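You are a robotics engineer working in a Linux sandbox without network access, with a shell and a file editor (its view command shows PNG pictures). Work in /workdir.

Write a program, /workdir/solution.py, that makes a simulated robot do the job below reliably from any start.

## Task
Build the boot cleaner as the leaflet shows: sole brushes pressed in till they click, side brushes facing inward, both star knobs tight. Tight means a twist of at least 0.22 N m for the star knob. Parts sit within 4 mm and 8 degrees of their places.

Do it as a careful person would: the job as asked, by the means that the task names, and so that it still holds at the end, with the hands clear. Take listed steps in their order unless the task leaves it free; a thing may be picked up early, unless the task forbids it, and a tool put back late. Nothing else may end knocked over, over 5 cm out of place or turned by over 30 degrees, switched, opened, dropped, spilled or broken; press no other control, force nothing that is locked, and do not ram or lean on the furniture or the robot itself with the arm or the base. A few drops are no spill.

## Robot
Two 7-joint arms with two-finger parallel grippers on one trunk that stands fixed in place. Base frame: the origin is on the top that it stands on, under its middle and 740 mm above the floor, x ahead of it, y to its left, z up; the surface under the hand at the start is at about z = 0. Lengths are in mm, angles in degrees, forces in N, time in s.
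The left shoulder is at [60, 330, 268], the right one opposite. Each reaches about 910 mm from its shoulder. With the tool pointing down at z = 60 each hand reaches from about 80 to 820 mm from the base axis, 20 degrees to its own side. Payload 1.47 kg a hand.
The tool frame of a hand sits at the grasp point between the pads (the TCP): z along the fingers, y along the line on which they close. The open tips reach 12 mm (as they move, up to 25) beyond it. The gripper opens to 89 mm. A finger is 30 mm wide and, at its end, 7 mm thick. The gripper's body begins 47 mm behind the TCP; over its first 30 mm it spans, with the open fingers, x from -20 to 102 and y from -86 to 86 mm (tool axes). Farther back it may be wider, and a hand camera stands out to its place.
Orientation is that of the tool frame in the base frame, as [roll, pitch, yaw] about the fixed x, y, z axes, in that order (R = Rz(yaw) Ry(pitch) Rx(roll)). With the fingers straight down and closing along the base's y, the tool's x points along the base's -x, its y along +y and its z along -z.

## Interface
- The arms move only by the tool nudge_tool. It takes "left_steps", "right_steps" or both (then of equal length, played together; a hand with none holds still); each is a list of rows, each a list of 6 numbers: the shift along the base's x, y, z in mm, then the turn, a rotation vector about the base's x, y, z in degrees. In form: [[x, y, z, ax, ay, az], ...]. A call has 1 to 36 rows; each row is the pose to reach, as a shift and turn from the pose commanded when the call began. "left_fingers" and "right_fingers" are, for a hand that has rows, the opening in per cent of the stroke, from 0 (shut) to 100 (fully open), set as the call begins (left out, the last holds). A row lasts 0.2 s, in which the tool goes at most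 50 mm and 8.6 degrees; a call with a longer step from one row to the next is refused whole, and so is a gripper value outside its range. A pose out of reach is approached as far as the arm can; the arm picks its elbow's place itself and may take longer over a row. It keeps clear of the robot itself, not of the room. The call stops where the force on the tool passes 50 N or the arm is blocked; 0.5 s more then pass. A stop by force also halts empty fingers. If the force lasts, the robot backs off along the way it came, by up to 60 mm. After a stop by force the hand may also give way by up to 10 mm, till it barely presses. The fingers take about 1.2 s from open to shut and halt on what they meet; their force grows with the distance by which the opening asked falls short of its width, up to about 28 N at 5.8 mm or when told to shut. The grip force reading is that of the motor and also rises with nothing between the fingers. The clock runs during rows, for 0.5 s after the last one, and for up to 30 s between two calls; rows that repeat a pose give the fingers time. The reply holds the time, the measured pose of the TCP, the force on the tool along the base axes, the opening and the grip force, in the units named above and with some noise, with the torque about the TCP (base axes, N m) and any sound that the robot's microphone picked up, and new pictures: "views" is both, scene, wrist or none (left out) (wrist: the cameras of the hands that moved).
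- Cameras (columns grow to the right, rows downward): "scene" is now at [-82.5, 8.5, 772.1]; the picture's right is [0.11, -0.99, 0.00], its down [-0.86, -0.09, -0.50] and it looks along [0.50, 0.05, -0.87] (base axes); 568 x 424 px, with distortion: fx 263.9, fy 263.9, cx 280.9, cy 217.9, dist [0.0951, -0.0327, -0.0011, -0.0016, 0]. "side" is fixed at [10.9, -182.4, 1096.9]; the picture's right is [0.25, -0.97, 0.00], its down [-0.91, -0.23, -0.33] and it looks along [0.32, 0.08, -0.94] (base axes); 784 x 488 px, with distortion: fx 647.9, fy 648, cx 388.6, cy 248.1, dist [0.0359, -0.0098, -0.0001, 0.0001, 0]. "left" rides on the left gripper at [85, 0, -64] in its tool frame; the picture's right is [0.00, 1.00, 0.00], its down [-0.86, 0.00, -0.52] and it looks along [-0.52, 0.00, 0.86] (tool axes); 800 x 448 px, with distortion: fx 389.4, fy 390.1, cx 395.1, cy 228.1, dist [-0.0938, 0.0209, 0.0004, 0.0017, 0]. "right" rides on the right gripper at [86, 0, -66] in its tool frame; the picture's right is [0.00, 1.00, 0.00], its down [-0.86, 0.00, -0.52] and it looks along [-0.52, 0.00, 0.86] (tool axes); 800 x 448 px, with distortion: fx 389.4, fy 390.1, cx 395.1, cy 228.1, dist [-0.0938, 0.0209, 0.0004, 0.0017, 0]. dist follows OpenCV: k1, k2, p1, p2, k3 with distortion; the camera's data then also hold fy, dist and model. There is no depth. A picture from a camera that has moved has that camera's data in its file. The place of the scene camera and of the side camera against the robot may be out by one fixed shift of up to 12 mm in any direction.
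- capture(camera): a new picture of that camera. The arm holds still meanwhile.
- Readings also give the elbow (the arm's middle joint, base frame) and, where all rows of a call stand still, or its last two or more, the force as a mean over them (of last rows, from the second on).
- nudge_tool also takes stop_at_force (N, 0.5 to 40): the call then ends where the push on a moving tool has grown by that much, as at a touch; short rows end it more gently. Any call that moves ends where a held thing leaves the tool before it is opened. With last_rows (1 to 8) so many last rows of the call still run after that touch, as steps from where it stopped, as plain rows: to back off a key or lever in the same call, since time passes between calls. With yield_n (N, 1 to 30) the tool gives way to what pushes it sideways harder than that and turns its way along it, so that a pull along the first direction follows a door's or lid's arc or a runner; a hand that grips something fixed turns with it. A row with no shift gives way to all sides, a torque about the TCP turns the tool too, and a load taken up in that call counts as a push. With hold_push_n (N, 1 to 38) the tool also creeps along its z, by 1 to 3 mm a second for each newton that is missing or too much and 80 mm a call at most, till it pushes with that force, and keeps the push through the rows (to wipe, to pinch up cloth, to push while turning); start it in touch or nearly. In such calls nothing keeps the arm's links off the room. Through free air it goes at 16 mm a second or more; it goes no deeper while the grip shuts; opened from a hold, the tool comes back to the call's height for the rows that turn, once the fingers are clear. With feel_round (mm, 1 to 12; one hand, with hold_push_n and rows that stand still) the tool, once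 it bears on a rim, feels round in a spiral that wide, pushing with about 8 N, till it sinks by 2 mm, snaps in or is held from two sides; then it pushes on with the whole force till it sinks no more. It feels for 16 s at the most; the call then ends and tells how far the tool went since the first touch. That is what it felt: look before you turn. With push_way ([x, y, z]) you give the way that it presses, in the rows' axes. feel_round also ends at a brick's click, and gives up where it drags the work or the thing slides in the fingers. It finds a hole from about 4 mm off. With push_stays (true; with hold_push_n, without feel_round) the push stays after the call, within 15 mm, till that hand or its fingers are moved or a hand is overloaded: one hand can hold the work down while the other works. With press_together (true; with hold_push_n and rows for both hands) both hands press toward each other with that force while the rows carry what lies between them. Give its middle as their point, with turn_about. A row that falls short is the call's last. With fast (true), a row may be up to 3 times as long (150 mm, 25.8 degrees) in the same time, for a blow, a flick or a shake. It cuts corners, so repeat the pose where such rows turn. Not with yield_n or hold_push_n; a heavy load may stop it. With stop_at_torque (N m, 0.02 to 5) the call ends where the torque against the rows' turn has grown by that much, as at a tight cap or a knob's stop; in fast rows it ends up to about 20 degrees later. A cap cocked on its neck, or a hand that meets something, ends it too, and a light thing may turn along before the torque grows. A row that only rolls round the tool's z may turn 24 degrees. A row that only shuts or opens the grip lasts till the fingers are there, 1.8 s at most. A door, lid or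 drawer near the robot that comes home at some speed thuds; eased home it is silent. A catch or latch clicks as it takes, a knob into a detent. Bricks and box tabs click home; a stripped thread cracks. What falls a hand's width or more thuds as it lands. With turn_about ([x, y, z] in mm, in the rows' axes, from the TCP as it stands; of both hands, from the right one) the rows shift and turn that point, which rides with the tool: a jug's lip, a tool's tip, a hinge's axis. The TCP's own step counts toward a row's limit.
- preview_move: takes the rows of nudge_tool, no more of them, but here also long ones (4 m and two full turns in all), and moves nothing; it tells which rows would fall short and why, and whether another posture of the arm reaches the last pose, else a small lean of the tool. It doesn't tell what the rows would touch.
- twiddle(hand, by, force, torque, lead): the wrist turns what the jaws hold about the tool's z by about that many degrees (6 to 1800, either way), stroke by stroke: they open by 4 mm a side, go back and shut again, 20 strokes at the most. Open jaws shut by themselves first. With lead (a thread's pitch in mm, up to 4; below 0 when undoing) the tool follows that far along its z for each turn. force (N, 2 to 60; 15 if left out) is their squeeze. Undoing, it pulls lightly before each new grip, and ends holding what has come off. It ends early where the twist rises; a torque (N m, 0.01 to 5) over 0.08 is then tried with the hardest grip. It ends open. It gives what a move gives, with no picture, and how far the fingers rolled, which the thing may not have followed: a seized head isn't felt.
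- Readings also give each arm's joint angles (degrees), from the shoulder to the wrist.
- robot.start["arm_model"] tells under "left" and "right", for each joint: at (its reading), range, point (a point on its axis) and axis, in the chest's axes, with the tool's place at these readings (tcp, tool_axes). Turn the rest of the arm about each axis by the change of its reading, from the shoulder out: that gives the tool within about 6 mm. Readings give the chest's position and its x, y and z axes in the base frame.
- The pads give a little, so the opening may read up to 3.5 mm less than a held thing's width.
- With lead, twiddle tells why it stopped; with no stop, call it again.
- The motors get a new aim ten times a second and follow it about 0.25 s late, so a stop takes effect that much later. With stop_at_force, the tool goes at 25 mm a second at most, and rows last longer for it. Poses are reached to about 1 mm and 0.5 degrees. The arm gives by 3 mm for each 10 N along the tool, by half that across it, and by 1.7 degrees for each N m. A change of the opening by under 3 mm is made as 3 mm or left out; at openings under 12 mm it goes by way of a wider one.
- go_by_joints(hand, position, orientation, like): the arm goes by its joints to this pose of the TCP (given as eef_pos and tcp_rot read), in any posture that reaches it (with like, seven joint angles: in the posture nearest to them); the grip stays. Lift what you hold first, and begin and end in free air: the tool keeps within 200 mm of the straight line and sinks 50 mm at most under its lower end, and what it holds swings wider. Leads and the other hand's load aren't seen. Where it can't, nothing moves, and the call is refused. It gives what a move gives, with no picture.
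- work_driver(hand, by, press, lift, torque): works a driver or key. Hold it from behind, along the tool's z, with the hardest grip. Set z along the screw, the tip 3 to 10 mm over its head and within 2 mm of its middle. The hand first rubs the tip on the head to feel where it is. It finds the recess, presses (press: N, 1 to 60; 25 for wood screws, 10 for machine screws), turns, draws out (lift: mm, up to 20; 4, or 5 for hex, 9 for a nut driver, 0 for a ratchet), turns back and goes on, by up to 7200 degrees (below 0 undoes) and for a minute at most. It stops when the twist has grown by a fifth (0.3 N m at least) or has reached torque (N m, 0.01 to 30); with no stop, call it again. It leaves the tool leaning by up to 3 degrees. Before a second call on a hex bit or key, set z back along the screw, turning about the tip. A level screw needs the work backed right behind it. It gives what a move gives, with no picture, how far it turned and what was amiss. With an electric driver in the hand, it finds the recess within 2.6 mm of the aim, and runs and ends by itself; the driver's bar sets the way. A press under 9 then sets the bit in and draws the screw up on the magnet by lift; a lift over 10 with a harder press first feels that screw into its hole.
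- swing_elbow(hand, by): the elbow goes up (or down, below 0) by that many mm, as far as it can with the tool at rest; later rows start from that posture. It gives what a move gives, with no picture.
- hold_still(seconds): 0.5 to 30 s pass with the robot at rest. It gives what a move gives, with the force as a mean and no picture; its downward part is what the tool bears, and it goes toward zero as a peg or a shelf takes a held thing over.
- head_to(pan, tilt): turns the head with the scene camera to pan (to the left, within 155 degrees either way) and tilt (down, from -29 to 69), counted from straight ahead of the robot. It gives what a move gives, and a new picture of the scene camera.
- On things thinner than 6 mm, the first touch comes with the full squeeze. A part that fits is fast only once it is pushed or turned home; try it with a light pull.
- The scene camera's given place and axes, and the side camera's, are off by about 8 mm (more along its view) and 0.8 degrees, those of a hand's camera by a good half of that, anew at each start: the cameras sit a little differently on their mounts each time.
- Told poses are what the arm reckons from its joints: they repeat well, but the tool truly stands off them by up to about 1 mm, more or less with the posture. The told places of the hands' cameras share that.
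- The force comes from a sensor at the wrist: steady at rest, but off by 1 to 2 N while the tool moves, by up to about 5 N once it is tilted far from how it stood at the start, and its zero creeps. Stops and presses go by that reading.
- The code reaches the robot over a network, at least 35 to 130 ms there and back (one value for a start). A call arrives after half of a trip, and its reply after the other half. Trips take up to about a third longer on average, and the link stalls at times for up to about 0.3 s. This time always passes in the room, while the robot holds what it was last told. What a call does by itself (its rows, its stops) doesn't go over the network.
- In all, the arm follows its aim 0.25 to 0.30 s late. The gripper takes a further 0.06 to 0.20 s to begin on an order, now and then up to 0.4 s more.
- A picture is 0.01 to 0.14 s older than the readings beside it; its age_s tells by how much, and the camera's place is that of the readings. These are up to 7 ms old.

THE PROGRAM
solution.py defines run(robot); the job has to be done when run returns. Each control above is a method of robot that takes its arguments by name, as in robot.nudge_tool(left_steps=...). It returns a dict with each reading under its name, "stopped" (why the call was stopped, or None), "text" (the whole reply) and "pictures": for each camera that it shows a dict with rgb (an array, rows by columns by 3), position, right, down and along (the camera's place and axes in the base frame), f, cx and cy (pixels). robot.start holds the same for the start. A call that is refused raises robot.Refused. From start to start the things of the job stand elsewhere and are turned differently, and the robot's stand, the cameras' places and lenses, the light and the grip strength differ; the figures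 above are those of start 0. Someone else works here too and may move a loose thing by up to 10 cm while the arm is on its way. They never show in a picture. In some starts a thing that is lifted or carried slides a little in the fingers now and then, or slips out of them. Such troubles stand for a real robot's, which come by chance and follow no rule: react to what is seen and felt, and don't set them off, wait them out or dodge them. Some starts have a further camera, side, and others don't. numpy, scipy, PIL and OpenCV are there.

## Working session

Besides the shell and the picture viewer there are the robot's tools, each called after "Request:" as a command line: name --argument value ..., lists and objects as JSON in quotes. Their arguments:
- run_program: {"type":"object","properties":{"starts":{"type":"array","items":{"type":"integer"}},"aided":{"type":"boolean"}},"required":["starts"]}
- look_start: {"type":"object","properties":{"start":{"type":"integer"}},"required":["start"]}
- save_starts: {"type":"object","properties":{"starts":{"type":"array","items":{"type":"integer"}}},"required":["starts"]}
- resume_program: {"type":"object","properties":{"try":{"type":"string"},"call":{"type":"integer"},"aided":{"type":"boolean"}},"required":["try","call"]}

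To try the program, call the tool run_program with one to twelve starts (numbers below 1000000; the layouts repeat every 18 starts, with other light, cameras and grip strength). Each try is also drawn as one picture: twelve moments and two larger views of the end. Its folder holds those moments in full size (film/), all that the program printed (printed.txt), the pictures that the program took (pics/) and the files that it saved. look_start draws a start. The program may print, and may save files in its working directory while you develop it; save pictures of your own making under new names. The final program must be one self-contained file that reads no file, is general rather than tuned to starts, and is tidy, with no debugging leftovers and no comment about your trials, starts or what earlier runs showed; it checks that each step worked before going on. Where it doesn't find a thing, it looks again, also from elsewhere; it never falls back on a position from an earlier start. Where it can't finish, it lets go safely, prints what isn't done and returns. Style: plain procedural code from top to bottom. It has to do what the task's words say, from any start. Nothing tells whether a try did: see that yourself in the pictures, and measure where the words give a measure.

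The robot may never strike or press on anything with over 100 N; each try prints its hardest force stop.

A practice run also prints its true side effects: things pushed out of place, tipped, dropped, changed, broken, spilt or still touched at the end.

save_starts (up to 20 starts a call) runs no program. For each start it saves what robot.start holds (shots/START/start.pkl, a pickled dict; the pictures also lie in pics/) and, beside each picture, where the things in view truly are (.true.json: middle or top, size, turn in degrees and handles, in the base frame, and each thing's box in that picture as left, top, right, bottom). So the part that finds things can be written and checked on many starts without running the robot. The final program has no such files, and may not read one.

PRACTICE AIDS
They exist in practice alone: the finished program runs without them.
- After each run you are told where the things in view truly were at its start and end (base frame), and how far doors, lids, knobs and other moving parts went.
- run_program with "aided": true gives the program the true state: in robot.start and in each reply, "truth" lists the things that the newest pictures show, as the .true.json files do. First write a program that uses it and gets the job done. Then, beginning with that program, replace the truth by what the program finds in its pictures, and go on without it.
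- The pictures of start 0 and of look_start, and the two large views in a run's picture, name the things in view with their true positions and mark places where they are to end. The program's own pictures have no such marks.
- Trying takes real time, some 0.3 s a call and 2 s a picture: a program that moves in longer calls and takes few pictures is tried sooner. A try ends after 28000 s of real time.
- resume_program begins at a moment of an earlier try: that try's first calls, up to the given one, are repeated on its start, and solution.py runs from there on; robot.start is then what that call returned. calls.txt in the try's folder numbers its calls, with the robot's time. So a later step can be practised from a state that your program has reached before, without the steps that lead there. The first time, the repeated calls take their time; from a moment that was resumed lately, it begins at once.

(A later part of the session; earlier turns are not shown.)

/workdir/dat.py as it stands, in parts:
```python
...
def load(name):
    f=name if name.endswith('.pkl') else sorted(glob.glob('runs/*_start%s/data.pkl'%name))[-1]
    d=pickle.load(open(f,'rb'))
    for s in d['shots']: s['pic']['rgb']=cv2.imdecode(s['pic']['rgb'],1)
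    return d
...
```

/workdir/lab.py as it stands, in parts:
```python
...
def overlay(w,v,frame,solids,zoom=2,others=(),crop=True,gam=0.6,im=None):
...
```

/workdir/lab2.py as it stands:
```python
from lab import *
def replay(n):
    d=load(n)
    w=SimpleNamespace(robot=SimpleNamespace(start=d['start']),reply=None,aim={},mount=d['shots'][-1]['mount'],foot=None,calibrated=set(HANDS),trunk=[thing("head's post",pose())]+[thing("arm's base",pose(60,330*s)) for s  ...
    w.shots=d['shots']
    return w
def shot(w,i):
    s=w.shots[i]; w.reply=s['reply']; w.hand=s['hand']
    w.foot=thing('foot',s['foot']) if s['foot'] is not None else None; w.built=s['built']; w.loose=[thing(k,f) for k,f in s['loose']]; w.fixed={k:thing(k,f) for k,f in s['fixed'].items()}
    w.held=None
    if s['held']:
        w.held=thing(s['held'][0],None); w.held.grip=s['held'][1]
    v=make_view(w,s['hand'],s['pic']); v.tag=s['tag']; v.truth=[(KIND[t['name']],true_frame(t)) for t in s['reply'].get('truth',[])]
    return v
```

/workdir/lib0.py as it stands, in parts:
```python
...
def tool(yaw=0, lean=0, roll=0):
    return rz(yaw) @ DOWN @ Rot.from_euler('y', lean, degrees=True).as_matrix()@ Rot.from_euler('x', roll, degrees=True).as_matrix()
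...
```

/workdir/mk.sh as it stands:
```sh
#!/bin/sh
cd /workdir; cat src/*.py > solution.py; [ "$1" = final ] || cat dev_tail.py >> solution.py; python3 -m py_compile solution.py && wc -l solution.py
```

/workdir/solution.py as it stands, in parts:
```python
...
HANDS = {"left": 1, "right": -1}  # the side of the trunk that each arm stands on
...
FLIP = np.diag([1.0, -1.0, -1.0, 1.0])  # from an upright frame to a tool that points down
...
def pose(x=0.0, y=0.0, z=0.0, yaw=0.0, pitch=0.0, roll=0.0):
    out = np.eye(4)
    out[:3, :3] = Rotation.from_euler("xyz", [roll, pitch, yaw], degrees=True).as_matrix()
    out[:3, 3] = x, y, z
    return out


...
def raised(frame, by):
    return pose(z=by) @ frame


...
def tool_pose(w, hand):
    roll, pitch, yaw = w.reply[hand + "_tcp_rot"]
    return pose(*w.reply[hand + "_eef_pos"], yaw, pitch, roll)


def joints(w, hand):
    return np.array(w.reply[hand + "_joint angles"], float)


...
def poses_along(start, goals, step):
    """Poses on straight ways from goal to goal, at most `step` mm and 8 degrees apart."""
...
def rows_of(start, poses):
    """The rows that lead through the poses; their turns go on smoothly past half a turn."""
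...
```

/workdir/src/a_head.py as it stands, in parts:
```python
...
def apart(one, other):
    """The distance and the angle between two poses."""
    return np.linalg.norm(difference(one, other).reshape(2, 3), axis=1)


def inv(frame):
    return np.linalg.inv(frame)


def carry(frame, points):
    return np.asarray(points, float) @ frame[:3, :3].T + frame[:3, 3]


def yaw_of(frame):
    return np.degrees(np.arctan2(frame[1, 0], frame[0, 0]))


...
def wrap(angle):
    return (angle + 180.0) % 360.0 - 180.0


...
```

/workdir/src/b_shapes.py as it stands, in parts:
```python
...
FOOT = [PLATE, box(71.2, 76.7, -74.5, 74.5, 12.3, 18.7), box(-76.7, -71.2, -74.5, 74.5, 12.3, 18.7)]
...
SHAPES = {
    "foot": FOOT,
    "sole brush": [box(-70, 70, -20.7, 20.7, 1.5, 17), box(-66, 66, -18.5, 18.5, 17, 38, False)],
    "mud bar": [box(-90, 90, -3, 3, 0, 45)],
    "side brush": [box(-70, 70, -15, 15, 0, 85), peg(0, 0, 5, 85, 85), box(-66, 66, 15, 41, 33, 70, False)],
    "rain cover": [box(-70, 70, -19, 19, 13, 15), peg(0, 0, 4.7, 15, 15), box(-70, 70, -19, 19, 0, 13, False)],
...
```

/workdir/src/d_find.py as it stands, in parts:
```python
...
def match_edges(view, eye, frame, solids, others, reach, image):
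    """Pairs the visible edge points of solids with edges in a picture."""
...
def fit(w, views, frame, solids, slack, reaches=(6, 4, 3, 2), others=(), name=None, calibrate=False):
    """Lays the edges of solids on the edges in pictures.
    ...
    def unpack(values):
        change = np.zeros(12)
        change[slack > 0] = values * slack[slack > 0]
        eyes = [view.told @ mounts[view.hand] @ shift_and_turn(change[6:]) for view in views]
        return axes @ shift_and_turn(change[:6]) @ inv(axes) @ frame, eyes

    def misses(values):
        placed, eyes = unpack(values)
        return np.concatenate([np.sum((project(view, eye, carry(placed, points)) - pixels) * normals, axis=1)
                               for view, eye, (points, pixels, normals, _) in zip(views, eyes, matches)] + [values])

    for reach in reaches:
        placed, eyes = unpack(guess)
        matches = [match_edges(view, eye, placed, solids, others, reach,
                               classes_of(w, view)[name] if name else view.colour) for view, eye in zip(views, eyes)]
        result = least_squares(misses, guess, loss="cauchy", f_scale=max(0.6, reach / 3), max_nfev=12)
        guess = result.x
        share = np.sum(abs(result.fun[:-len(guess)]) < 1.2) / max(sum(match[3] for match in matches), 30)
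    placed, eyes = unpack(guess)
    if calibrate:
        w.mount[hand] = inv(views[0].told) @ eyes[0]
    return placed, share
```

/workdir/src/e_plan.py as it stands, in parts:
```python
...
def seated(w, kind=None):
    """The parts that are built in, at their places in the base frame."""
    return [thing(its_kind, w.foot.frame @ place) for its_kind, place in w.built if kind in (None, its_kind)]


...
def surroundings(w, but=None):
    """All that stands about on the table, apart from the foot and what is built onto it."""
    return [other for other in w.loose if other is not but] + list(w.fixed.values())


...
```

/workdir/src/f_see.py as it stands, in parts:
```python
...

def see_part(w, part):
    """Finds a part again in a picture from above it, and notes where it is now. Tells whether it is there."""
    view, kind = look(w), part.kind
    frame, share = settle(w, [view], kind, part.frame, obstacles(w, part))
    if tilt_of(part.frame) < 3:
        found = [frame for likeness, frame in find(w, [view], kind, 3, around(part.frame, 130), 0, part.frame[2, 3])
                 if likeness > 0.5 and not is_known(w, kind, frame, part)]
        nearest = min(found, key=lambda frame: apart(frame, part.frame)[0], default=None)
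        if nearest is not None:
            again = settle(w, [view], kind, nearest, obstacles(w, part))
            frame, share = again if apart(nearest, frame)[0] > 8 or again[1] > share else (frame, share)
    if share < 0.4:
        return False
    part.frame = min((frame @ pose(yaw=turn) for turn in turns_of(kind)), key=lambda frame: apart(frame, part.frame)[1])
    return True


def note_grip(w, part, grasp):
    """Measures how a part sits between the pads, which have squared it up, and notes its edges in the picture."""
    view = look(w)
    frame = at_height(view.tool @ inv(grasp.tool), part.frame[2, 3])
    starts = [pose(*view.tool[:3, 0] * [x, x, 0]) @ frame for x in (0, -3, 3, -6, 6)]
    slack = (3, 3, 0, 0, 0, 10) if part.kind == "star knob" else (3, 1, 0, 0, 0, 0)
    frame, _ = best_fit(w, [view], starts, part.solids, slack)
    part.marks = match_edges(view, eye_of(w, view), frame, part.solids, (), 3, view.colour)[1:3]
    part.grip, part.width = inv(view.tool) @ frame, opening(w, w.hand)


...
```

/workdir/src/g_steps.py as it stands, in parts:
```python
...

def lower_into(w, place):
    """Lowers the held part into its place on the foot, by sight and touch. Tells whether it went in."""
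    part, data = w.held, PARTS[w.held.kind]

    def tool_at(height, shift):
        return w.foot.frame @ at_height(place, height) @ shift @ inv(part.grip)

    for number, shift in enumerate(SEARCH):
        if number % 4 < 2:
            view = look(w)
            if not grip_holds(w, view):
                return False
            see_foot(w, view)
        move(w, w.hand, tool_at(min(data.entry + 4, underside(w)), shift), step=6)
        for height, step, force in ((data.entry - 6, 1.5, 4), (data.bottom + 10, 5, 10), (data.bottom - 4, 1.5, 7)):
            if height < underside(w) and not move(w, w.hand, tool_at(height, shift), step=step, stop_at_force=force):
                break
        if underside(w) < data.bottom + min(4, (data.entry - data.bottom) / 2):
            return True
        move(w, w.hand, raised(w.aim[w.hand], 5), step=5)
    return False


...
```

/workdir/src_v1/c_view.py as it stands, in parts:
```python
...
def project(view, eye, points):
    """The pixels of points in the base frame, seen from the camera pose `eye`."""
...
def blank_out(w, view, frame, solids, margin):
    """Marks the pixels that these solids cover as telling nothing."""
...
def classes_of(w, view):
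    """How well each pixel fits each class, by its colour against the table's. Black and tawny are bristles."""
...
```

```bash
cd /workdir; cat > dbg_tail.py <<'EOF'

import pickle
def run(robot):
    d=pickle.load(open('/workdir/runs/018_start33/data.pkl','rb')); s=d['shots'][-1]
    print([k for k in robot.start])
    r=robot.hold_still(seconds=0.5)
    robot.start.setdefault('arm_model',d['start']['arm_model'])
    w=SimpleNamespace(robot=robot,reply=r,hand='left',swivel=168,held=None,clicked=False)
    w.aim={h:tool_pose(w,h) for h in HANDS}; T=w.aim['left']; print(joints(w,'left'))
    def pv(name,*goals):
        rows=rows_of(T,poses_along(T,goals,30)); rows=rows[::-(len(rows)//36+1)][::-1]
        print(name,len(rows),robot.preview_move(left_steps=rows)['text'][:900])
    U=raised(T,60)
    for yaw in (5,-85,-175,95):
        pv('seat %d'%yaw,U,pose(398,18,155,yaw+180)@FLIP@pose(yaw=180))
    pv('out',U,pose(120,60)@U)
    pv('side',U,pose(100,-200)@U)
EOF
cat src/*.py dbg_tail.py > solution.py
```

```text
(no output)
```

Request:
resume_program --try "018_start33" --call 147

```text
start 33: the program ran to its end; ended at 212 s after 7 calls; force stops 0; side effects: boot sole2 is still touched; picture: runs/019_start33/film.png
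truly, at the start (base frame, mm): boot cleaner foot middle [356.0, 71.0, 55.0], turned -85.0 degrees; side brush middle [557.0, 244.0, 43.0], turned -169.0 degrees; rain cover middle [144.0, -197.0, 8.0], turned -151.0 degrees; side brush middle [442.0, -309.0, 43.0], turned -15.0 degrees; rain cover middle [167.0, 30.0, 8.0], turned 50.0 degrees; mud bar middle [511.0, 44.0, 29.0], turned -92.0 degrees; sole brush middle [426.0, 308.0, 19.0], turned -106.0 degrees; sole brush middle [224.0, 434.0, 19.0], turned -43.0 degrees; sole brush middle [324.0, -138.0, 19.0], turned 91.0 degrees; star knob middle [211.0, 135.0, 12.0], turned 118.0 degrees; star knob middle [279.0, -341.0, 12.0], turned -100.0 degrees; boot cleaner leaflet middle [637.0, -290.0, 133.0], turned -84.0 degrees; slotted rest middle [511.0, 44.0, 9.0], turned -92.0 degrees
truly, at the end (base frame, mm): boot cleaner foot middle [356.0, 71.0, 55.0], turned -85.0 degrees; side brush middle [557.0, 244.0, 43.0], turned -169.0 degrees; rain cover middle [144.0, -197.0, 8.0], turned -151.0 degrees; side brush middle [442.0, -309.0, 43.0], turned -15.0 degrees; rain cover middle [167.0, 30.0, 8.0], turned 50.0 degrees; mud bar middle [511.0, 44.0, 29.0], turned -92.0 degrees; sole brush middle [358.0, 128.0, 31.0], turned 95.0 degrees; sole brush middle [223.0, 434.0, 19.0], turned -43.0 degrees; sole brush middle [363.0, 72.0, 31.0], turned -84.0 degrees; star knob middle [211.0, 135.0, 12.0], turned 118.0 degrees; star knob middle [279.0, -341.0, 12.0], turned -100.0 degrees
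['stopped', 'text', 'clock', 'left_eef_pos', 'left_tcp_rot', 'left_wrist_force', 'left_ft_torque', 'left_opening', 'left_finger_force', 'left_joint angles', 'left_elbow', 'right_eef_pos', 'right_tcp_rot', 'right_wrist_force', 'right_ft_torque', 'right_opening', 'right_finger_force', 'right_joint angles', 'right_elbow', 'chest position', 'chest axes', 'head pan, tilt', 'taken', 'pictures', 'arm_model']
[  79.2  -16.7 -102.2  151.4  145.4  -29.6 -126.1]
seat 5 18 left hand would fall short: row 18 (row 18: joint 1 at its end (1 is at the shoulder); short by 11.0 mm and 1.0 degrees; another posture of the arm reaches the last pose)
seat -85 19 left hand would fall short: row 19 (row 19: joint 1 at its end (1 is at the shoulder); short by 11.0 mm and 3.0 degrees; another posture of the arm reaches the last pose)
seat -175 20 left hand would fall short: row 20 (row 20: joint 1 at its end (1 is at the shoulder); short by 11.0 mm and 3.0 degrees; another posture of the arm reaches the last pose)
seat 95 18 left hand would fall short: row 18 (row 18: joint 1 at its end (1 is at the shoulder); short by 12.0 mm and 1.0 degrees; another posture of the arm reaches the last pose)
out 7 every row is in reach
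side 10 every row is in reach
```

```bash
cd /workdir; ./mk.sh; python3 - <<'EOF'
import re
s=open('src/d_find.py').read()
old=s[s.index("    def misses(values):"):s.index("    placed, eyes = unpack(guess)\n    if calibrate:")]
new='''    def misses(values):
        placed, eyes = unpack(values)
        return np.concatenate([np.sum((project(view, eye, carry(placed, points)) - pixels) * normals, axis=1)
                               for view, eye, (points, pixels, normals, _) in zip(views, eyes, matches)])

    for reach in reaches:
        placed, eyes = unpack(guess)
        matches = [match_edges(view, eye, placed, solids, others, reach,
                               classes_of(w, view)[name] if name else view.colour) for view, eye in zip(views, eyes)]
        miss = misses(guess)
        for _ in range(5):
            slopes = np.transpose([(misses(guess + step) - miss) / 1e-3 for step in np.eye(len(guess)) * 1e-3])
            weighted = slopes.T / (1 + (miss / max(0.6, reach / 3)) ** 2)
            guess = guess - np.linalg.solve(weighted @ slopes + np.eye(len(guess)), weighted @ miss + guess)
            miss = misses(guess)
        share = np.sum(abs(miss) < 1.2) / max(sum(match[3] for match in matches), 30)
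'''
s=s.replace(old,new); open('src/d_find.py','w').write(s)
EOF
cat > t14.py <<'EOF'
from lab2 import *
import sys
for n in sys.argv[1:]:
    w=replay('runs/018_start%s/data.pkl'%n); last=None
    base={}
    for i,s in enumerate(w.shots):
        if s['tag']=='see_part' and not base: F0=s['foot']; base=1
        if s['tag']!='lower_into' or w.shots[i-1]['tag']=='lower_into': continue
        v=shot(w,i); k=w.held.kind
        ts=[t for t in s['reply']['truth'] if t['name']==k]; ft=[f for kk,f in v.truth if kk=='foot']
        if not ts or not ft: continue
        F=v.tool@w.held.grip; c=carry(F,[0,13*(k=='side brush'),max(q.high[2] for q in w.held.solids)/2])
        t=min(ts,key=lambda t:np.linalg.norm(t['centre']-c)); eh=(c-t['centre'])
        blank_out(w,v,F,w.held.solids,15); out=[]
        for sl in ((5,5,0,0,0,3),(5,5,0,0,0,0),(5,5,.3,0,0,3)):
            G,sh=fit(w,[v],F0,FOOT,sl,(9,6,4,3,2),seated(w)+surroundings(w))
            # error at the seat
            loc=carry(inv(F0),c); e=carry(G,loc)-carry(ft[0],loc)
            out.append('%5.1f %5.1f z%4.1f y%4.1f s%.2f'%(*(F[:3,:3].T@(e-eh))[:2],G[2,3],wrap(yaw_of(G)-yaw_of(F0)),sh))
        print(n,i,s['hand'][0],k[:4],'held',F[:3,:3].T@eh,' | '.join(out))
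EOF
(python3 t14.py 30 31 32 33 > /tmp/a.txt 2>&1 & python3 t14.py 34 35 36 37 > /tmp/b.txt 2>&1; wait); cat /tmp/a.txt /tmp/b.txt
```

```text
1401 solution.py
30 23 l sole held [-3.25  1.29 -0.2 ]   2.4   0.1 z 0.0 y 0.0 s0.77 |   2.4   0.1 z 0.0 y 0.0 s0.78 |   2.5   0.2 z 0.3 y 0.0 s0.78
30 30 l sole held [-0.75 -1.64  0.06]   0.3   2.1 z 0.0 y-0.2 s0.76 |   0.2   2.1 z 0.0 y 0.0 s0.76 |   0.5   2.4 z 0.5 y-0.1 s0.76
30 39 l sole held [ 0.19 -1.07  0.26]  -1.4   2.2 z 0.0 y 0.0 s0.72 |  -1.4   2.2 z 0.0 y 0.0 s0.73 |  -1.0   2.2 z 0.6 y 0.1 s0.77
30 44 l mud  held [ 2.54  0.77 -0.97]  -0.2   0.5 z 0.0 y-0.1 s0.77 |  -0.2   0.6 z 0.0 y 0.0 s0.78 |  -0.2   0.5 z 0.0 y-0.1 s0.76
30 48 l mud  held [5.64 0.99 2.59]  -3.5   1.2 z 0.0 y-0.0 s0.76 |  -3.6   1.3 z 0.0 y 0.0 s0.76 |  -3.4   1.2 z-0.7 y-0.1 s0.79
30 52 l mud  held [6.36 2.07 2.96]  -4.4   0.2 z 0.0 y-0.0 s0.70 |  -4.4   0.2 z 0.0 y 0.0 s0.70 |  -4.4   0.1 z-0.5 y-0.0 s0.80
30 56 l mud  held [8.74 2.18 3.21]  -6.7  -0.1 z 0.0 y-0.0 s0.79 |  -6.7  -0.1 z 0.0 y 0.0 s0.78 |  -6.7  -0.1 z-0.3 y-0.0 s0.85
30 60 l mud  held [6.57 1.66 2.95]  -4.4   0.4 z 0.0 y-0.0 s0.82 |  -4.5   0.5 z 0.0 y 0.0 s0.81 |  -4.4   0.4 z-0.4 y-0.0 s0.82
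30 64 l mud  held [7.3  2.25 2.81]  -5.5  -0.0 z 0.0 y-0.1 s0.81 |  -5.5   0.0 z 0.0 y 0.0 s0.81 |  -5.4  -0.1 z-0.5 y-0.1 s0.82
30 72 l mud  held [0.28 2.49 3.17]   1.9  -0.2 z 0.0 y-0.1 s0.67 |   1.9  -0.1 z 0.0 y 0.0 s0.68 |   2.0  -0.3 z-0.5 y-0.1 s0.70
30 77 l side held [ 1.18 -0.51 -0.75]  -1.0  -0.5 z 0.0 y-0.0 s0.82 |  -0.9  -0.5 z 0.0 y 0.0 s0.83 |  -1.0  -0.4 z-0.1 y-0.0 s0.81
30 82 r side held [-1.16 -1.19 -0.63]  -0.2   0.0 z 0.0 y-0.2 s0.85 |   0.4  -0.1 z 0.0 y 0.0 s0.80 |  -0.1   0.0 z-0.0 y-0.2 s0.84
30 87 r rain held [-1.38 -0.24 -0.  ]   1.7  -0.5 z 0.0 y 0.1 s0.84 |   1.4  -0.4 z 0.0 y 0.0 s0.78 |   1.7  -0.5 z-0.1 y 0.1 s0.83
31 31 l sole held [0.81 0.07 0.04]  -0.6  -0.9 z 0.0 y-0.0 s0.79 |  -0.6  -1.0 z 0.0 y 0.0 s0.79 |  -0.7  -0.9 z 0.4 y-0.0 s0.81
31 41 l sole held [ 0.73  0.04 -0.54]  -2.1   0.3 z 0.0 y-0.2 s0.70 |  -2.3   0.4 z 0.0 y 0.0 s0.66 |  -0.7   1.0 z 0.8 y-0.3 s0.69
31 46 l sole held [1.5  0.75 0.19]  -0.1  -1.5 z 0.0 y-0.1 s0.70 |  -0.1  -1.5 z 0.0 y 0.0 s0.71 |  -0.4  -1.5 z 0.4 y 0.1 s0.75
32 26 l sole held [-0.05  2.21  0.1 ]   1.1  -0.8 z 0.0 y 0.0 s0.71 |   1.1  -0.8 z 0.0 y 0.0 s0.70 |   1.0  -0.8 z 0.3 y 0.0 s0.72
32 31 l sole held [-0.22  0.53 -0.2 ]  -0.5  -1.6 z 0.0 y 0.0 s0.70 |  -0.5  -1.6 z 0.0 y 0.0 s0.74 |  -0.2  -1.3 z 0.4 y 0.0 s0.73
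32 36 r sole held [-0.26  0.08 -0.06]  -0.7  -0.3 z 0.0 y 0.1 s0.73 |  -0.8  -0.3 z 0.0 y 0.0 s0.75 |  -0.8  -0.2 z-0.2 y 0.1 s0.74
32 41 r mud  held [-1.5   0.6  -0.02]   2.5  -0.5 z 0.0 y-0.0 s0.68 |   2.5  -0.6 z 0.0 y 0.0 s0.70 |   2.5  -0.5 z-0.0 y-0.0 s0.69
32 47 r side held [0.95 0.31 5.27]  -1.9  -0.2 z 0.0 y 0.1 s0.87 |  -2.1  -0.3 z 0.0 y 0.0 s0.88 |  -1.9  -0.2 z-0.0 y 0.1 s0.87
32 51 r side held [1.38 0.2  0.52]  -3.5  -0.2 z 0.0 y-0.2 s0.89 |  -2.9  -0.1 z 0.0 y 0.0 s0.87 |  -3.6  -0.3 z 0.2 y-0.2 s0.88
32 57 l side held [-0.53 -1.21  4.1 ]  -0.0   2.0 z 0.0 y-0.1 s0.66 |   0.2   2.4 z 0.0 y 0.0 s0.67 |  -0.0   2.5 z 0.2 y-0.1 s0.67
32 61 l side held [ 0.19 -0.85 -0.22]  -0.5   2.1 z 0.0 y-0.0 s0.69 |  -0.5   2.1 z 0.0 y 0.0 s0.69 |  -0.5   2.1 z 0.2 y-0.0 s0.66
32 67 r rain held [-0.57 -0.45 -0.6 ]  -0.2   0.2 z 0.0 y 0.0 s0.90 |  -0.2   0.2 z 0.0 y 0.0 s0.91 |  -0.2   0.2 z 0.2 y 0.0 s0.91
32 72 r rain held [-3.45  0.28  8.41]   2.6  -0.7 z 0.0 y 0.1 s0.93 |   2.5  -0.7 z 0.0 y 0.0 s0.93 |   2.6  -0.7 z 0.3 y 0.1 s0.93
32 76 r rain held [-5.22  0.05  0.4 ]   6.1   0.4 z 0.0 y 0.6 s0.77 |   4.3  -0.3 z 0.0 y 0.0 s0.89 |   6.1   0.4 z 0.1 y 0.6 s0.76
32 96 r rain held [-0.68 -0.39  0.37]   1.8   1.0 z 0.0 y-0.0 s0.91 |   1.8   1.0 z 0.0 y 0.0 s0.91 |   1.8   1.0 z 0.3 y-0.0 s0.91
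32 102 l star held [-1.03  1.38  3.05]   0.9  -1.1 z 0.0 y-0.1 s0.74 |   0.8  -1.2 z 0.0 y 0.0 s0.75 |   0.9  -1.1 z-0.0 y-0.1 s0.74
32 106 l star held [-0.29 -0.5  -0.75]   0.3   0.7 z 0.0 y-0.2 s0.79 |   0.1   0.7 z 0.0 y 0.0 s0.77 |   0.3   0.7 z-0.1 y-0.2 s0.80
33 23 l sole held [0.21 0.72 0.46]   0.9  -2.8 z 0.0 y 0.2 s0.75 |   1.0  -2.7 z 0.0 y 0.0 s0.68 |   0.8  -2.8 z 0.3 y 0.2 s0.76
33 29 l sole held [-0.08 -1.68 -0.36]  -1.4   2.2 z 0.0 y-0.1 s0.70 |  -1.6   2.2 z 0.0 y 0.0 s0.73 |  -1.3   2.2 z 0.1 y-0.1 s0.71
34 23 l sole held [-0.89 -0.75 -0.4 ]  -0.4   1.4 z 0.0 y 0.0 s0.78 |  -0.4   1.4 z 0.0 y 0.0 s0.80 |  -0.4   1.4 z 0.1 y 0.0 s0.77
34 28 l sole held [-0.65 -0.16 -0.4 ]  -0.2   0.7 z 0.0 y 0.0 s0.74 |  -0.2   0.7 z 0.0 y 0.0 s0.75 |  -0.4   0.6 z 0.1 y-0.0 s0.72
34 33 l sole held [-0.07 -0.89  0.03]  -2.8   1.5 z 0.0 y 0.0 s0.75 |  -2.8   1.4 z 0.0 y 0.0 s0.74 |  -2.9   1.4 z 0.1 y 0.0 s0.76
34 37 l sole held [-0.66 -0.08  0.24]  -0.9   0.7 z 0.0 y 0.0 s0.76 |  -0.9   0.7 z 0.0 y 0.0 s0.75 |  -1.0   0.7 z 0.1 y 0.1 s0.76
34 42 l mud  held [-0.09 -0.26 -0.1 ]  -1.4  -0.5 z 0.0 y 0.2 s0.73 |  -1.1  -0.8 z 0.0 y 0.0 s0.67 |  -1.4  -0.4 z 0.2 y 0.2 s0.74
34 47 r side held [-0.7   0.59 -0.1 ]   0.3   0.2 z 0.0 y-0.1 s0.88 |   0.5   0.2 z 0.0 y 0.0 s0.87 |   0.4   0.0 z 0.2 y-0.1 s0.85
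34 52 l side held [ 1.05 -0.46  0.72]  -3.1   1.8 z 0.0 y-0.6 s0.61 |  -2.4   1.1 z 0.0 y 0.0 s0.76 |  -3.1   1.9 z-0.2 y-0.6 s0.61
34 65 l rain held [-0.73 -0.26 -0.2 ]   1.5   0.1 z 0.0 y 0.7 s0.63 |   0.9   0.3 z 0.0 y 0.0 s0.83 |   1.5   0.2 z-0.1 y 0.7 s0.61
34 71 r rain held [ 0.93  0.32 -0.8 ]  -1.8  -0.4 z 0.0 y-0.0 s0.92 |  -1.9  -0.4 z 0.0 y 0.0 s0.93 |  -1.9  -0.4 z 0.1 y 0.0 s0.93
34 77 r star held [-0.32  0.05 -0.35]   0.8  -0.2 z 0.0 y-0.0 s0.88 |   0.8  -0.2 z 0.0 y 0.0 s0.89 |   0.7  -0.2 z-0.1 y-0.0 s0.85
34 85 r star held [-1.08  0.23 -0.65]  -0.6  -0.2 z 0.0 y 0.1 s0.77 |  -0.5  -0.2 z 0.0 y 0.0 s0.77 |  -0.7  -0.1 z 0.2 y 0.1 s0.80
35 23 l sole held [-3.43 -0.59  0.03]   3.4  -0.7 z 0.0 y 0.1 s0.76 |   3.2  -0.7 z 0.0 y 0.0 s0.78 |   3.4  -0.7 z 0.1 y 0.1 s0.76
35 79 l sole held [-0.5   0.13 -0.7 ]   1.5   1.0 z 0.0 y 0.1 s0.73 |   1.5   1.0 z 0.0 y 0.0 s0.71 |   1.4   1.0 z 0.0 y 0.1 s0.73
35 84 l sole held [-1.22 -1.61 -0.7 ]  -1.0   0.7 z 0.0 y 0.2 s0.73 |  -0.6   0.7 z 0.0 y 0.0 s0.69 |  -1.0   0.7 z-0.2 y 0.2 s0.74
35 103 r sole held [-0.02  0.36 -0.11]  -1.0  -0.6 z 0.0 y-0.2 s0.67 |  -0.8  -0.5 z 0.0 y 0.0 s0.63 |  -0.9  -0.6 z 0.3 y-0.1 s0.71
35 108 r mud  held [-1.98 -0.05  0.09]   1.4   0.7 z 0.0 y-0.1 s0.72 |   1.3   0.6 z 0.0 y 0.0 s0.73 |   1.4   0.8 z 0.3 y-0.1 s0.77
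35 121 r mud  held [-0.25  0.35  0.2 ]  -0.6   0.9 z 0.0 y-0.0 s0.89 |  -0.6   0.8 z 0.0 y 0.0 s0.90 |  -0.6   0.9 z 0.2 y-0.0 s0.90
35 126 r side held [-0.95  0.13  0.15]   1.3  -0.5 z 0.0 y 0.2 s0.88 |   1.0  -0.5 z 0.0 y 0.0 s0.88 |   1.3  -0.8 z 0.5 y 0.1 s0.87
35 132 l side held [ 1.54 -2.14 -0.26]   0.1   2.6 z 0.0 y 0.1 s0.75 |  -0.0   2.7 z 0.0 y 0.0 s0.73 |   0.1   2.6 z 0.2 y 0.1 s0.73
35 139 l rain held [-3.55 -0.54  0.11]   4.8   1.2 z 0.0 y 0.0 s0.94 |   4.8   1.2 z 0.0 y 0.0 s0.94 |   4.8   1.2 z 0.1 y 0.0 s0.94
36 33 l sole held [ 0.5   0.52 -0.3 ]  -1.6   1.0 z 0.0 y-0.0 s0.72 |  -1.7   1.0 z 0.0 y 0.0 s0.70 |  -1.6   1.0 z 0.1 y 0.0 s0.73
36 38 l sole held [-0.15  1.43  0.27]  -0.2  -0.2 z 0.0 y-0.1 s0.78 |  -0.2  -0.1 z 0.0 y 0.0 s0.78 |  -0.1  -0.0 z 0.2 y-0.0 s0.78
37 23 l sole held [-0.75  0.04  0.09]   0.9   0.3 z 0.0 y-0.2 s0.76 |   1.1   0.3 z 0.0 y 0.0 s0.76 |   0.8   0.3 z 0.3 y-0.2 s0.75
37 28 l sole held [ 0.7  -0.83  2.41]  -1.1   0.6 z 0.0 y 0.1 s0.75 |  -0.9   0.6 z 0.0 y 0.0 s0.74 |  -0.6   0.7 z 0.2 y-0.0 s0.66
37 34 r sole held [-0.66 -1.04  0.4 ]   0.2   0.7 z 0.0 y-0.1 s0.63 |   0.3   0.7 z 0.0 y 0.0 s0.67 |   0.4   0.6 z 0.4 y-0.0 s0.70
37 39 r mud  held [-0.36 -1.12 -0.54]   0.2   1.4 z 0.0 y 0.0 s0.72 |   0.2   1.5 z 0.0 y 0.0 s0.72 |   0.1   1.7 z 0.4 y 0.1 s0.77
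37 44 r side held [-0.34 -0.58 -0.  ]   0.0   0.0 z 0.0 y-0.0 s0.78 |   0.2   0.0 z 0.0 y 0.0 s0.80 |   0.0   0.1 z-0.1 y-0.0 s0.78
37 56 l side held [-0.1  -0.09  3.38]   0.1   0.7 z 0.0 y-0.0 s0.78 |   0.2   0.8 z 0.0 y 0.0 s0.77 |   0.1   0.6 z 0.1 y-0.0 s0.78
37 60 l side held [-0.95  0.22 -0.7 ]   2.3   0.8 z 0.0 y 0.6 s0.65 |   1.1   0.4 z 0.0 y 0.0 s0.57 |   2.9   1.6 z 0.2 y 1.0 s0.57
37 65 l side held [-0.27  0.14  0.32]   0.4   0.4 z 0.0 y 0.1 s0.71 |   0.1   0.3 z 0.0 y 0.0 s0.72 |   0.5  -0.0 z 0.3 y 0.1 s0.71
37 87 r rain held [1.28 1.13 2.75]  -2.0  -0.9 z 0.0 y 0.0 s0.90 |  -2.0  -0.9 z 0.0 y 0.0 s0.90 |  -2.0  -0.8 z 0.2 y 0.0 s0.90
37 91 r rain held [ 1.3   0.79 -0.6 ]  -4.0  -0.2 z 0.0 y 0.6 s0.69 |  -1.8  -0.3 z 0.0 y 0.0 s0.87 |  -4.0  -0.0 z 0.2 y 0.7 s0.71
```

```bash
cd /workdir; python3 - <<'EOF'
from lab2 import *
d=load('runs/018_start34/data.pkl'); print(d['shots'][23]['reply']['truth'][:2])
EOF
cat > t15.py <<'EOF'
from lab2 import *
import sys
R=[]
for n in sys.argv[1:]:
    w=replay('runs/018_start%s/data.pkl'%n); F0=None
    for i,s in enumerate(w.shots):
        if s['tag']=='see_part' and F0 is None: F0=s['foot']
        if s['tag']!='lower_into' or w.shots[i-1]['tag']!='note_grip': continue
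        v0=shot(w,i-1); k=s['held'][0]; part=min((p for p in w.loose if p.kind==k),key=lambda p:apart(p.frame,v0.tool)[0])
        gA=inv(v0.tool)@part.frame
        v=shot(w,i)
        ts=[t for t in s['reply']['truth'] if t['name']==k]; ft=[f for kk,f in v.truth if kk=='foot']
        if not ts or not ft: continue
        F=v.tool@w.held.grip; blank_out(w,v,F,w.held.solids,15)
        G,sh=fit(w,[v],F0,FOOT,(5,5,0,0,0,0),(9,6,4,3,2),seated(w)+surroundings(w))
        gB=w.held.grip; mid=[0,13*(k=='side brush'),max(q.high[2] for q in w.held.solids)/2]
        c=carry(F,mid); t=min(ts,key=lambda t:np.linalg.norm(t['centre']-c))
        if abs(c[2]-t['centre'][2])>1.6: continue
        loc=carry(inv(F0),c); e=carry(G,loc)-carry(ft[0],loc); e0=carry(F0,loc)-carry(ft[0],loc)
        eB=v.tool[:3,:3].T@(e-(c-t['centre'])); e0=v.tool[:3,:3].T@(e0-(c-t['centre']))
        dx=gB[0,3]-gA[0,3]; dy=gB[1,3]
        R.append((n,i,s['hand'][0],k[:4],eB[0],eB[0]+dx,e0[0]+dx,eB[1],eB[1]+dy,e0[1]+dy))
        print('%s %3d %s %s x: grip %5.1f hover %5.1f nofoot %5.1f | y: grip %5.1f zero %5.1f nofoot %5.1f'%R[-1])
pickle.dump(R,open('/tmp/R%s.pkl'%sys.argv[1],'wb'))
EOF
(python3 t15.py 30 31 32 33 > /tmp/a.txt 2>&1 & python3 t15.py 34 35 36 37 > /tmp/b.txt 2>&1; wait); cat /tmp/a.txt /tmp/b.txt; python3 -c "
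import pickle,numpy as np
R=pickle.load(open('/tmp/R30.pkl','rb'))+pickle.load(open('/tmp/R34.pkl','rb'))
for k in ('sole','mud ','side','rain','star'):
    A=np.array([r[4:] for r in R if r[3]==k]); print(k,len(A),A.mean(0).round(1),np.sqrt((A**2).mean(0)).round(1))"
```

```text
[{'name': 'boot cleaner foot', 'centre': [364.0, 31.0, 55.0], 'size': [270.0, 183.0, 109.0], 'yaw': -91.0, 'tilt': 0, 'foot_top_z': [0.0, 109.0]}, {'name': 'side brush', 'centre': [247.0, 305.0, 43.0], 'size': [56.0, 140.0, 85.0], 'yaw': 81.0, 'tilt': 0, 'foot_top_z': [0.0, 85.0]}]
30  23 l sole x: grip   2.4 hover   0.7 nofoot   0.7 | y: grip  -0.1 zero  -1.3 nofoot  -0.8
30  30 l sole x: grip   0.2 hover   0.1 nofoot   0.3 | y: grip  -2.1 zero  -0.6 nofoot  -1.1
30  39 l sole x: grip  -1.4 hover  -1.4 nofoot  -1.6 | y: grip  -2.2 zero  -1.3 nofoot  -1.2
30  44 l mud  x: grip   0.2 hover   0.1 nofoot   0.6 | y: grip   0.6 zero   1.3 nofoot   0.8
30  77 l side x: grip   0.9 hover   0.7 nofoot   0.9 | y: grip  -0.5 zero  -1.0 nofoot  -1.0
30  82 r side x: grip   0.4 hover   0.7 nofoot  -0.3 | y: grip   0.1 zero   0.7 nofoot  -1.6
30  87 r rain x: grip   1.4 hover   1.1 nofoot  -0.9 | y: grip   0.4 zero   0.7 nofoot  -0.9
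31  31 l sole x: grip   0.6 hover  -3.0 nofoot  -3.2 | y: grip  -1.0 zero  -1.3 nofoot  -1.2
31  41 l sole x: grip  -2.3 hover  -1.8 nofoot  -1.8 | y: grip  -0.4 zero  -0.9 nofoot  -1.1
31  46 l sole x: grip   0.1 hover  -0.5 nofoot  -0.5 | y: grip  -1.5 zero  -0.5 nofoot  -0.4
32  26 l sole x: grip  -1.1 hover  -1.5 nofoot  -1.5 | y: grip  -0.8 zero   0.6 nofoot   0.2
32  31 l sole x: grip  -0.5 hover  -0.7 nofoot  -0.6 | y: grip   1.6 zero   1.0 nofoot   0.9
32  36 r sole x: grip  -0.8 hover  -1.2 nofoot  -1.7 | y: grip   0.3 zero   0.2 nofoot   1.0
32  41 r mud  x: grip   2.5 hover   2.8 nofoot   1.5 | y: grip   0.6 zero  -0.2 nofoot  -1.2
32  51 r side x: grip   2.9 hover   2.3 nofoot   2.6 | y: grip  -0.1 zero   0.1 nofoot  -1.0
32  61 l side x: grip  -0.5 hover  -0.9 nofoot  -0.3 | y: grip  -2.1 zero  -1.1 nofoot  -0.9
32  67 r rain x: grip  -0.2 hover  -0.2 nofoot  -1.4 | y: grip  -0.2 zero  -0.1 nofoot   0.6
32  76 r rain x: grip  -4.3 hover   1.2 nofoot   0.1 | y: grip  -0.3 zero  -0.2 nofoot   1.1
32  96 r rain x: grip   1.8 hover   1.5 nofoot   0.2 | y: grip  -1.0 zero  -0.9 nofoot   0.6
32 106 l star x: grip  -0.6 hover  -1.2 nofoot  -0.1 | y: grip  -0.5 zero   0.4 nofoot   1.0
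33  23 l sole x: grip  -1.0 hover  -1.5 nofoot  -1.9 | y: grip  -2.7 zero  -1.2 nofoot  -1.8
33  29 l sole x: grip  -1.6 hover  -1.3 nofoot  -1.4 | y: grip  -2.2 zero  -1.1 nofoot  -3.1
34  23 l sole x: grip   0.4 hover   0.8 nofoot   0.8 | y: grip   1.4 zero   0.7 nofoot   0.6
34  28 l sole x: grip   0.2 hover   0.2 nofoot   0.3 | y: grip   0.7 zero   0.4 nofoot   0.4
34  33 l sole x: grip   2.8 hover   2.9 nofoot   1.8 | y: grip   1.4 zero   0.9 nofoot   0.9
34  37 l sole x: grip   0.9 hover   0.5 nofoot   0.8 | y: grip   0.7 zero   0.6 nofoot   0.5
34  42 l mud  x: grip   1.1 hover   1.4 nofoot   1.3 | y: grip  -0.8 zero  -1.0 nofoot  -1.3
34  47 r side x: grip   0.5 hover  -0.3 nofoot   2.0 | y: grip  -0.2 zero  -0.7 nofoot   0.6
34  52 l side x: grip  -2.4 hover  -2.6 nofoot  -1.8 | y: grip  -1.1 zero  -0.9 nofoot  -0.7
34  65 l rain x: grip  -0.9 hover  -1.2 nofoot  -0.6 | y: grip   0.3 zero  -0.3 nofoot   0.1
34  71 r rain x: grip   1.9 hover   2.0 nofoot   3.3 | y: grip  -0.4 zero  -0.4 nofoot   0.2
34  77 r star x: grip   0.5 hover   0.5 nofoot   1.9 | y: grip   0.6 zero   0.1 nofoot   1.2
34  85 r star x: grip  -0.5 hover  -1.1 nofoot   0.4 | y: grip  -0.1 zero  -0.4 nofoot   1.1
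35  23 l sole x: grip   3.2 hover   1.1 nofoot   0.7 | y: grip   0.7 zero   0.9 nofoot   0.5
35  79 l sole x: grip  -1.5 hover  -1.1 nofoot  -0.7 | y: grip   1.0 zero   1.4 nofoot   1.2
35  84 l sole x: grip  -0.6 hover  -0.6 nofoot   0.3 | y: grip  -0.7 zero   0.8 nofoot   0.8
35 103 r sole x: grip  -0.8 hover  -0.1 nofoot   0.5 | y: grip   0.5 zero   0.4 nofoot   1.1
35 108 r mud  x: grip   1.3 hover  -0.7 nofoot  -1.4 | y: grip  -0.6 zero  -0.6 nofoot  -0.6
35 121 r mud  x: grip  -0.6 hover  -0.6 nofoot  -1.1 | y: grip  -0.8 zero  -0.8 nofoot  -0.2
35 126 r side x: grip   1.0 hover   0.8 nofoot   0.8 | y: grip   0.5 zero   0.4 nofoot   0.9
35 132 l side x: grip  -0.0 hover   0.2 nofoot  -0.2 | y: grip  -2.7 zero  -1.2 nofoot  -1.5
35 139 l rain x: grip  -4.8 hover  -2.0 nofoot  -1.9 | y: grip   1.2 zero   1.0 nofoot   1.3
36  33 l sole x: grip  -1.7 hover  -5.2 nofoot  -5.2 | y: grip  -1.0 zero  -1.6 nofoot  -1.6
36  38 l sole x: grip  -0.2 hover  -4.2 nofoot  -4.5 | y: grip   0.1 zero  -1.1 nofoot  -1.3
37  23 l sole x: grip  -1.1 hover  -1.4 nofoot  -0.6 | y: grip   0.3 zero   0.6 nofoot   0.5
37  34 r sole x: grip   0.3 hover   0.2 nofoot   1.3 | y: grip  -0.7 zero   0.1 nofoot   0.2
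37  39 r mud  x: grip   0.2 hover   0.2 nofoot  -0.4 | y: grip  -1.5 zero  -1.0 nofoot  -0.2
37  44 r side x: grip   0.2 hover   0.2 nofoot   1.1 | y: grip  -0.0 zero   0.4 nofoot   0.2
37  60 l side x: grip  -1.1 hover  -1.5 nofoot  -1.1 | y: grip   0.4 zero   0.6 nofoot   0.3
37  65 l side x: grip  -0.1 hover  -0.6 nofoot  -0.6 | y: grip   0.3 zero   0.2 nofoot   0.0
37  91 r rain x: grip   1.8 hover   1.3 nofoot   1.7 | y: grip  -0.3 zero   0.2 nofoot   0.0
sole 23 [-0.2 -0.8 -0.8 -0.3 -0.1 -0.2] [1.4 1.9 1.9 1.3 0.9 1.2]
mud  6 [ 0.8  0.5  0.1 -0.4 -0.4 -0.4] [1.3 1.3 1.1 0.9 0.9 0.8]
side 11 [ 0.2 -0.1  0.3 -0.5 -0.2 -0.4] [1.3 1.2 1.3 1.1 0.7 0.9]
rain 8 [-0.4  0.5  0.1 -0.  -0.   0.4] [2.6 1.4 1.6 0.6 0.6 0.7]
star 3 [-0.2 -0.6  0.7 -0.  -0.   1.1] [0.5 1.  1.1 0.4 0.3 1.1]
```

```bash
cd /workdir; cat > t16.py <<'EOF'
from lab2 import *
import sys
ims=[]
for a in sys.argv[1:]:
    n,i=a.split('/'); i=int(i); w=replay('runs/018_start%s/data.pkl'%n)
    grip=w.shots[i]['held'][1]; k=w.shots[i]['held'][0]
    v=shot(w,i-1); im=overlay(w,v,v.tool@grip,SHAPES[k],zoom=1,crop=False,gam=0.55)[:,200:600]
    cv2.putText(im,a,(5,20),0,0.7,(0,255,255),2); ims.append(im)
cv2.imwrite('/tmp/o.png',np.vstack([np.hstack(ims[j:j+4]) for j in range(0,len(ims),4)]))
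EOF
python3 t16.py 35/139 32/76 32/67 34/71 35/23 30/23 34/33 36/33
```

```text
(no output)
```

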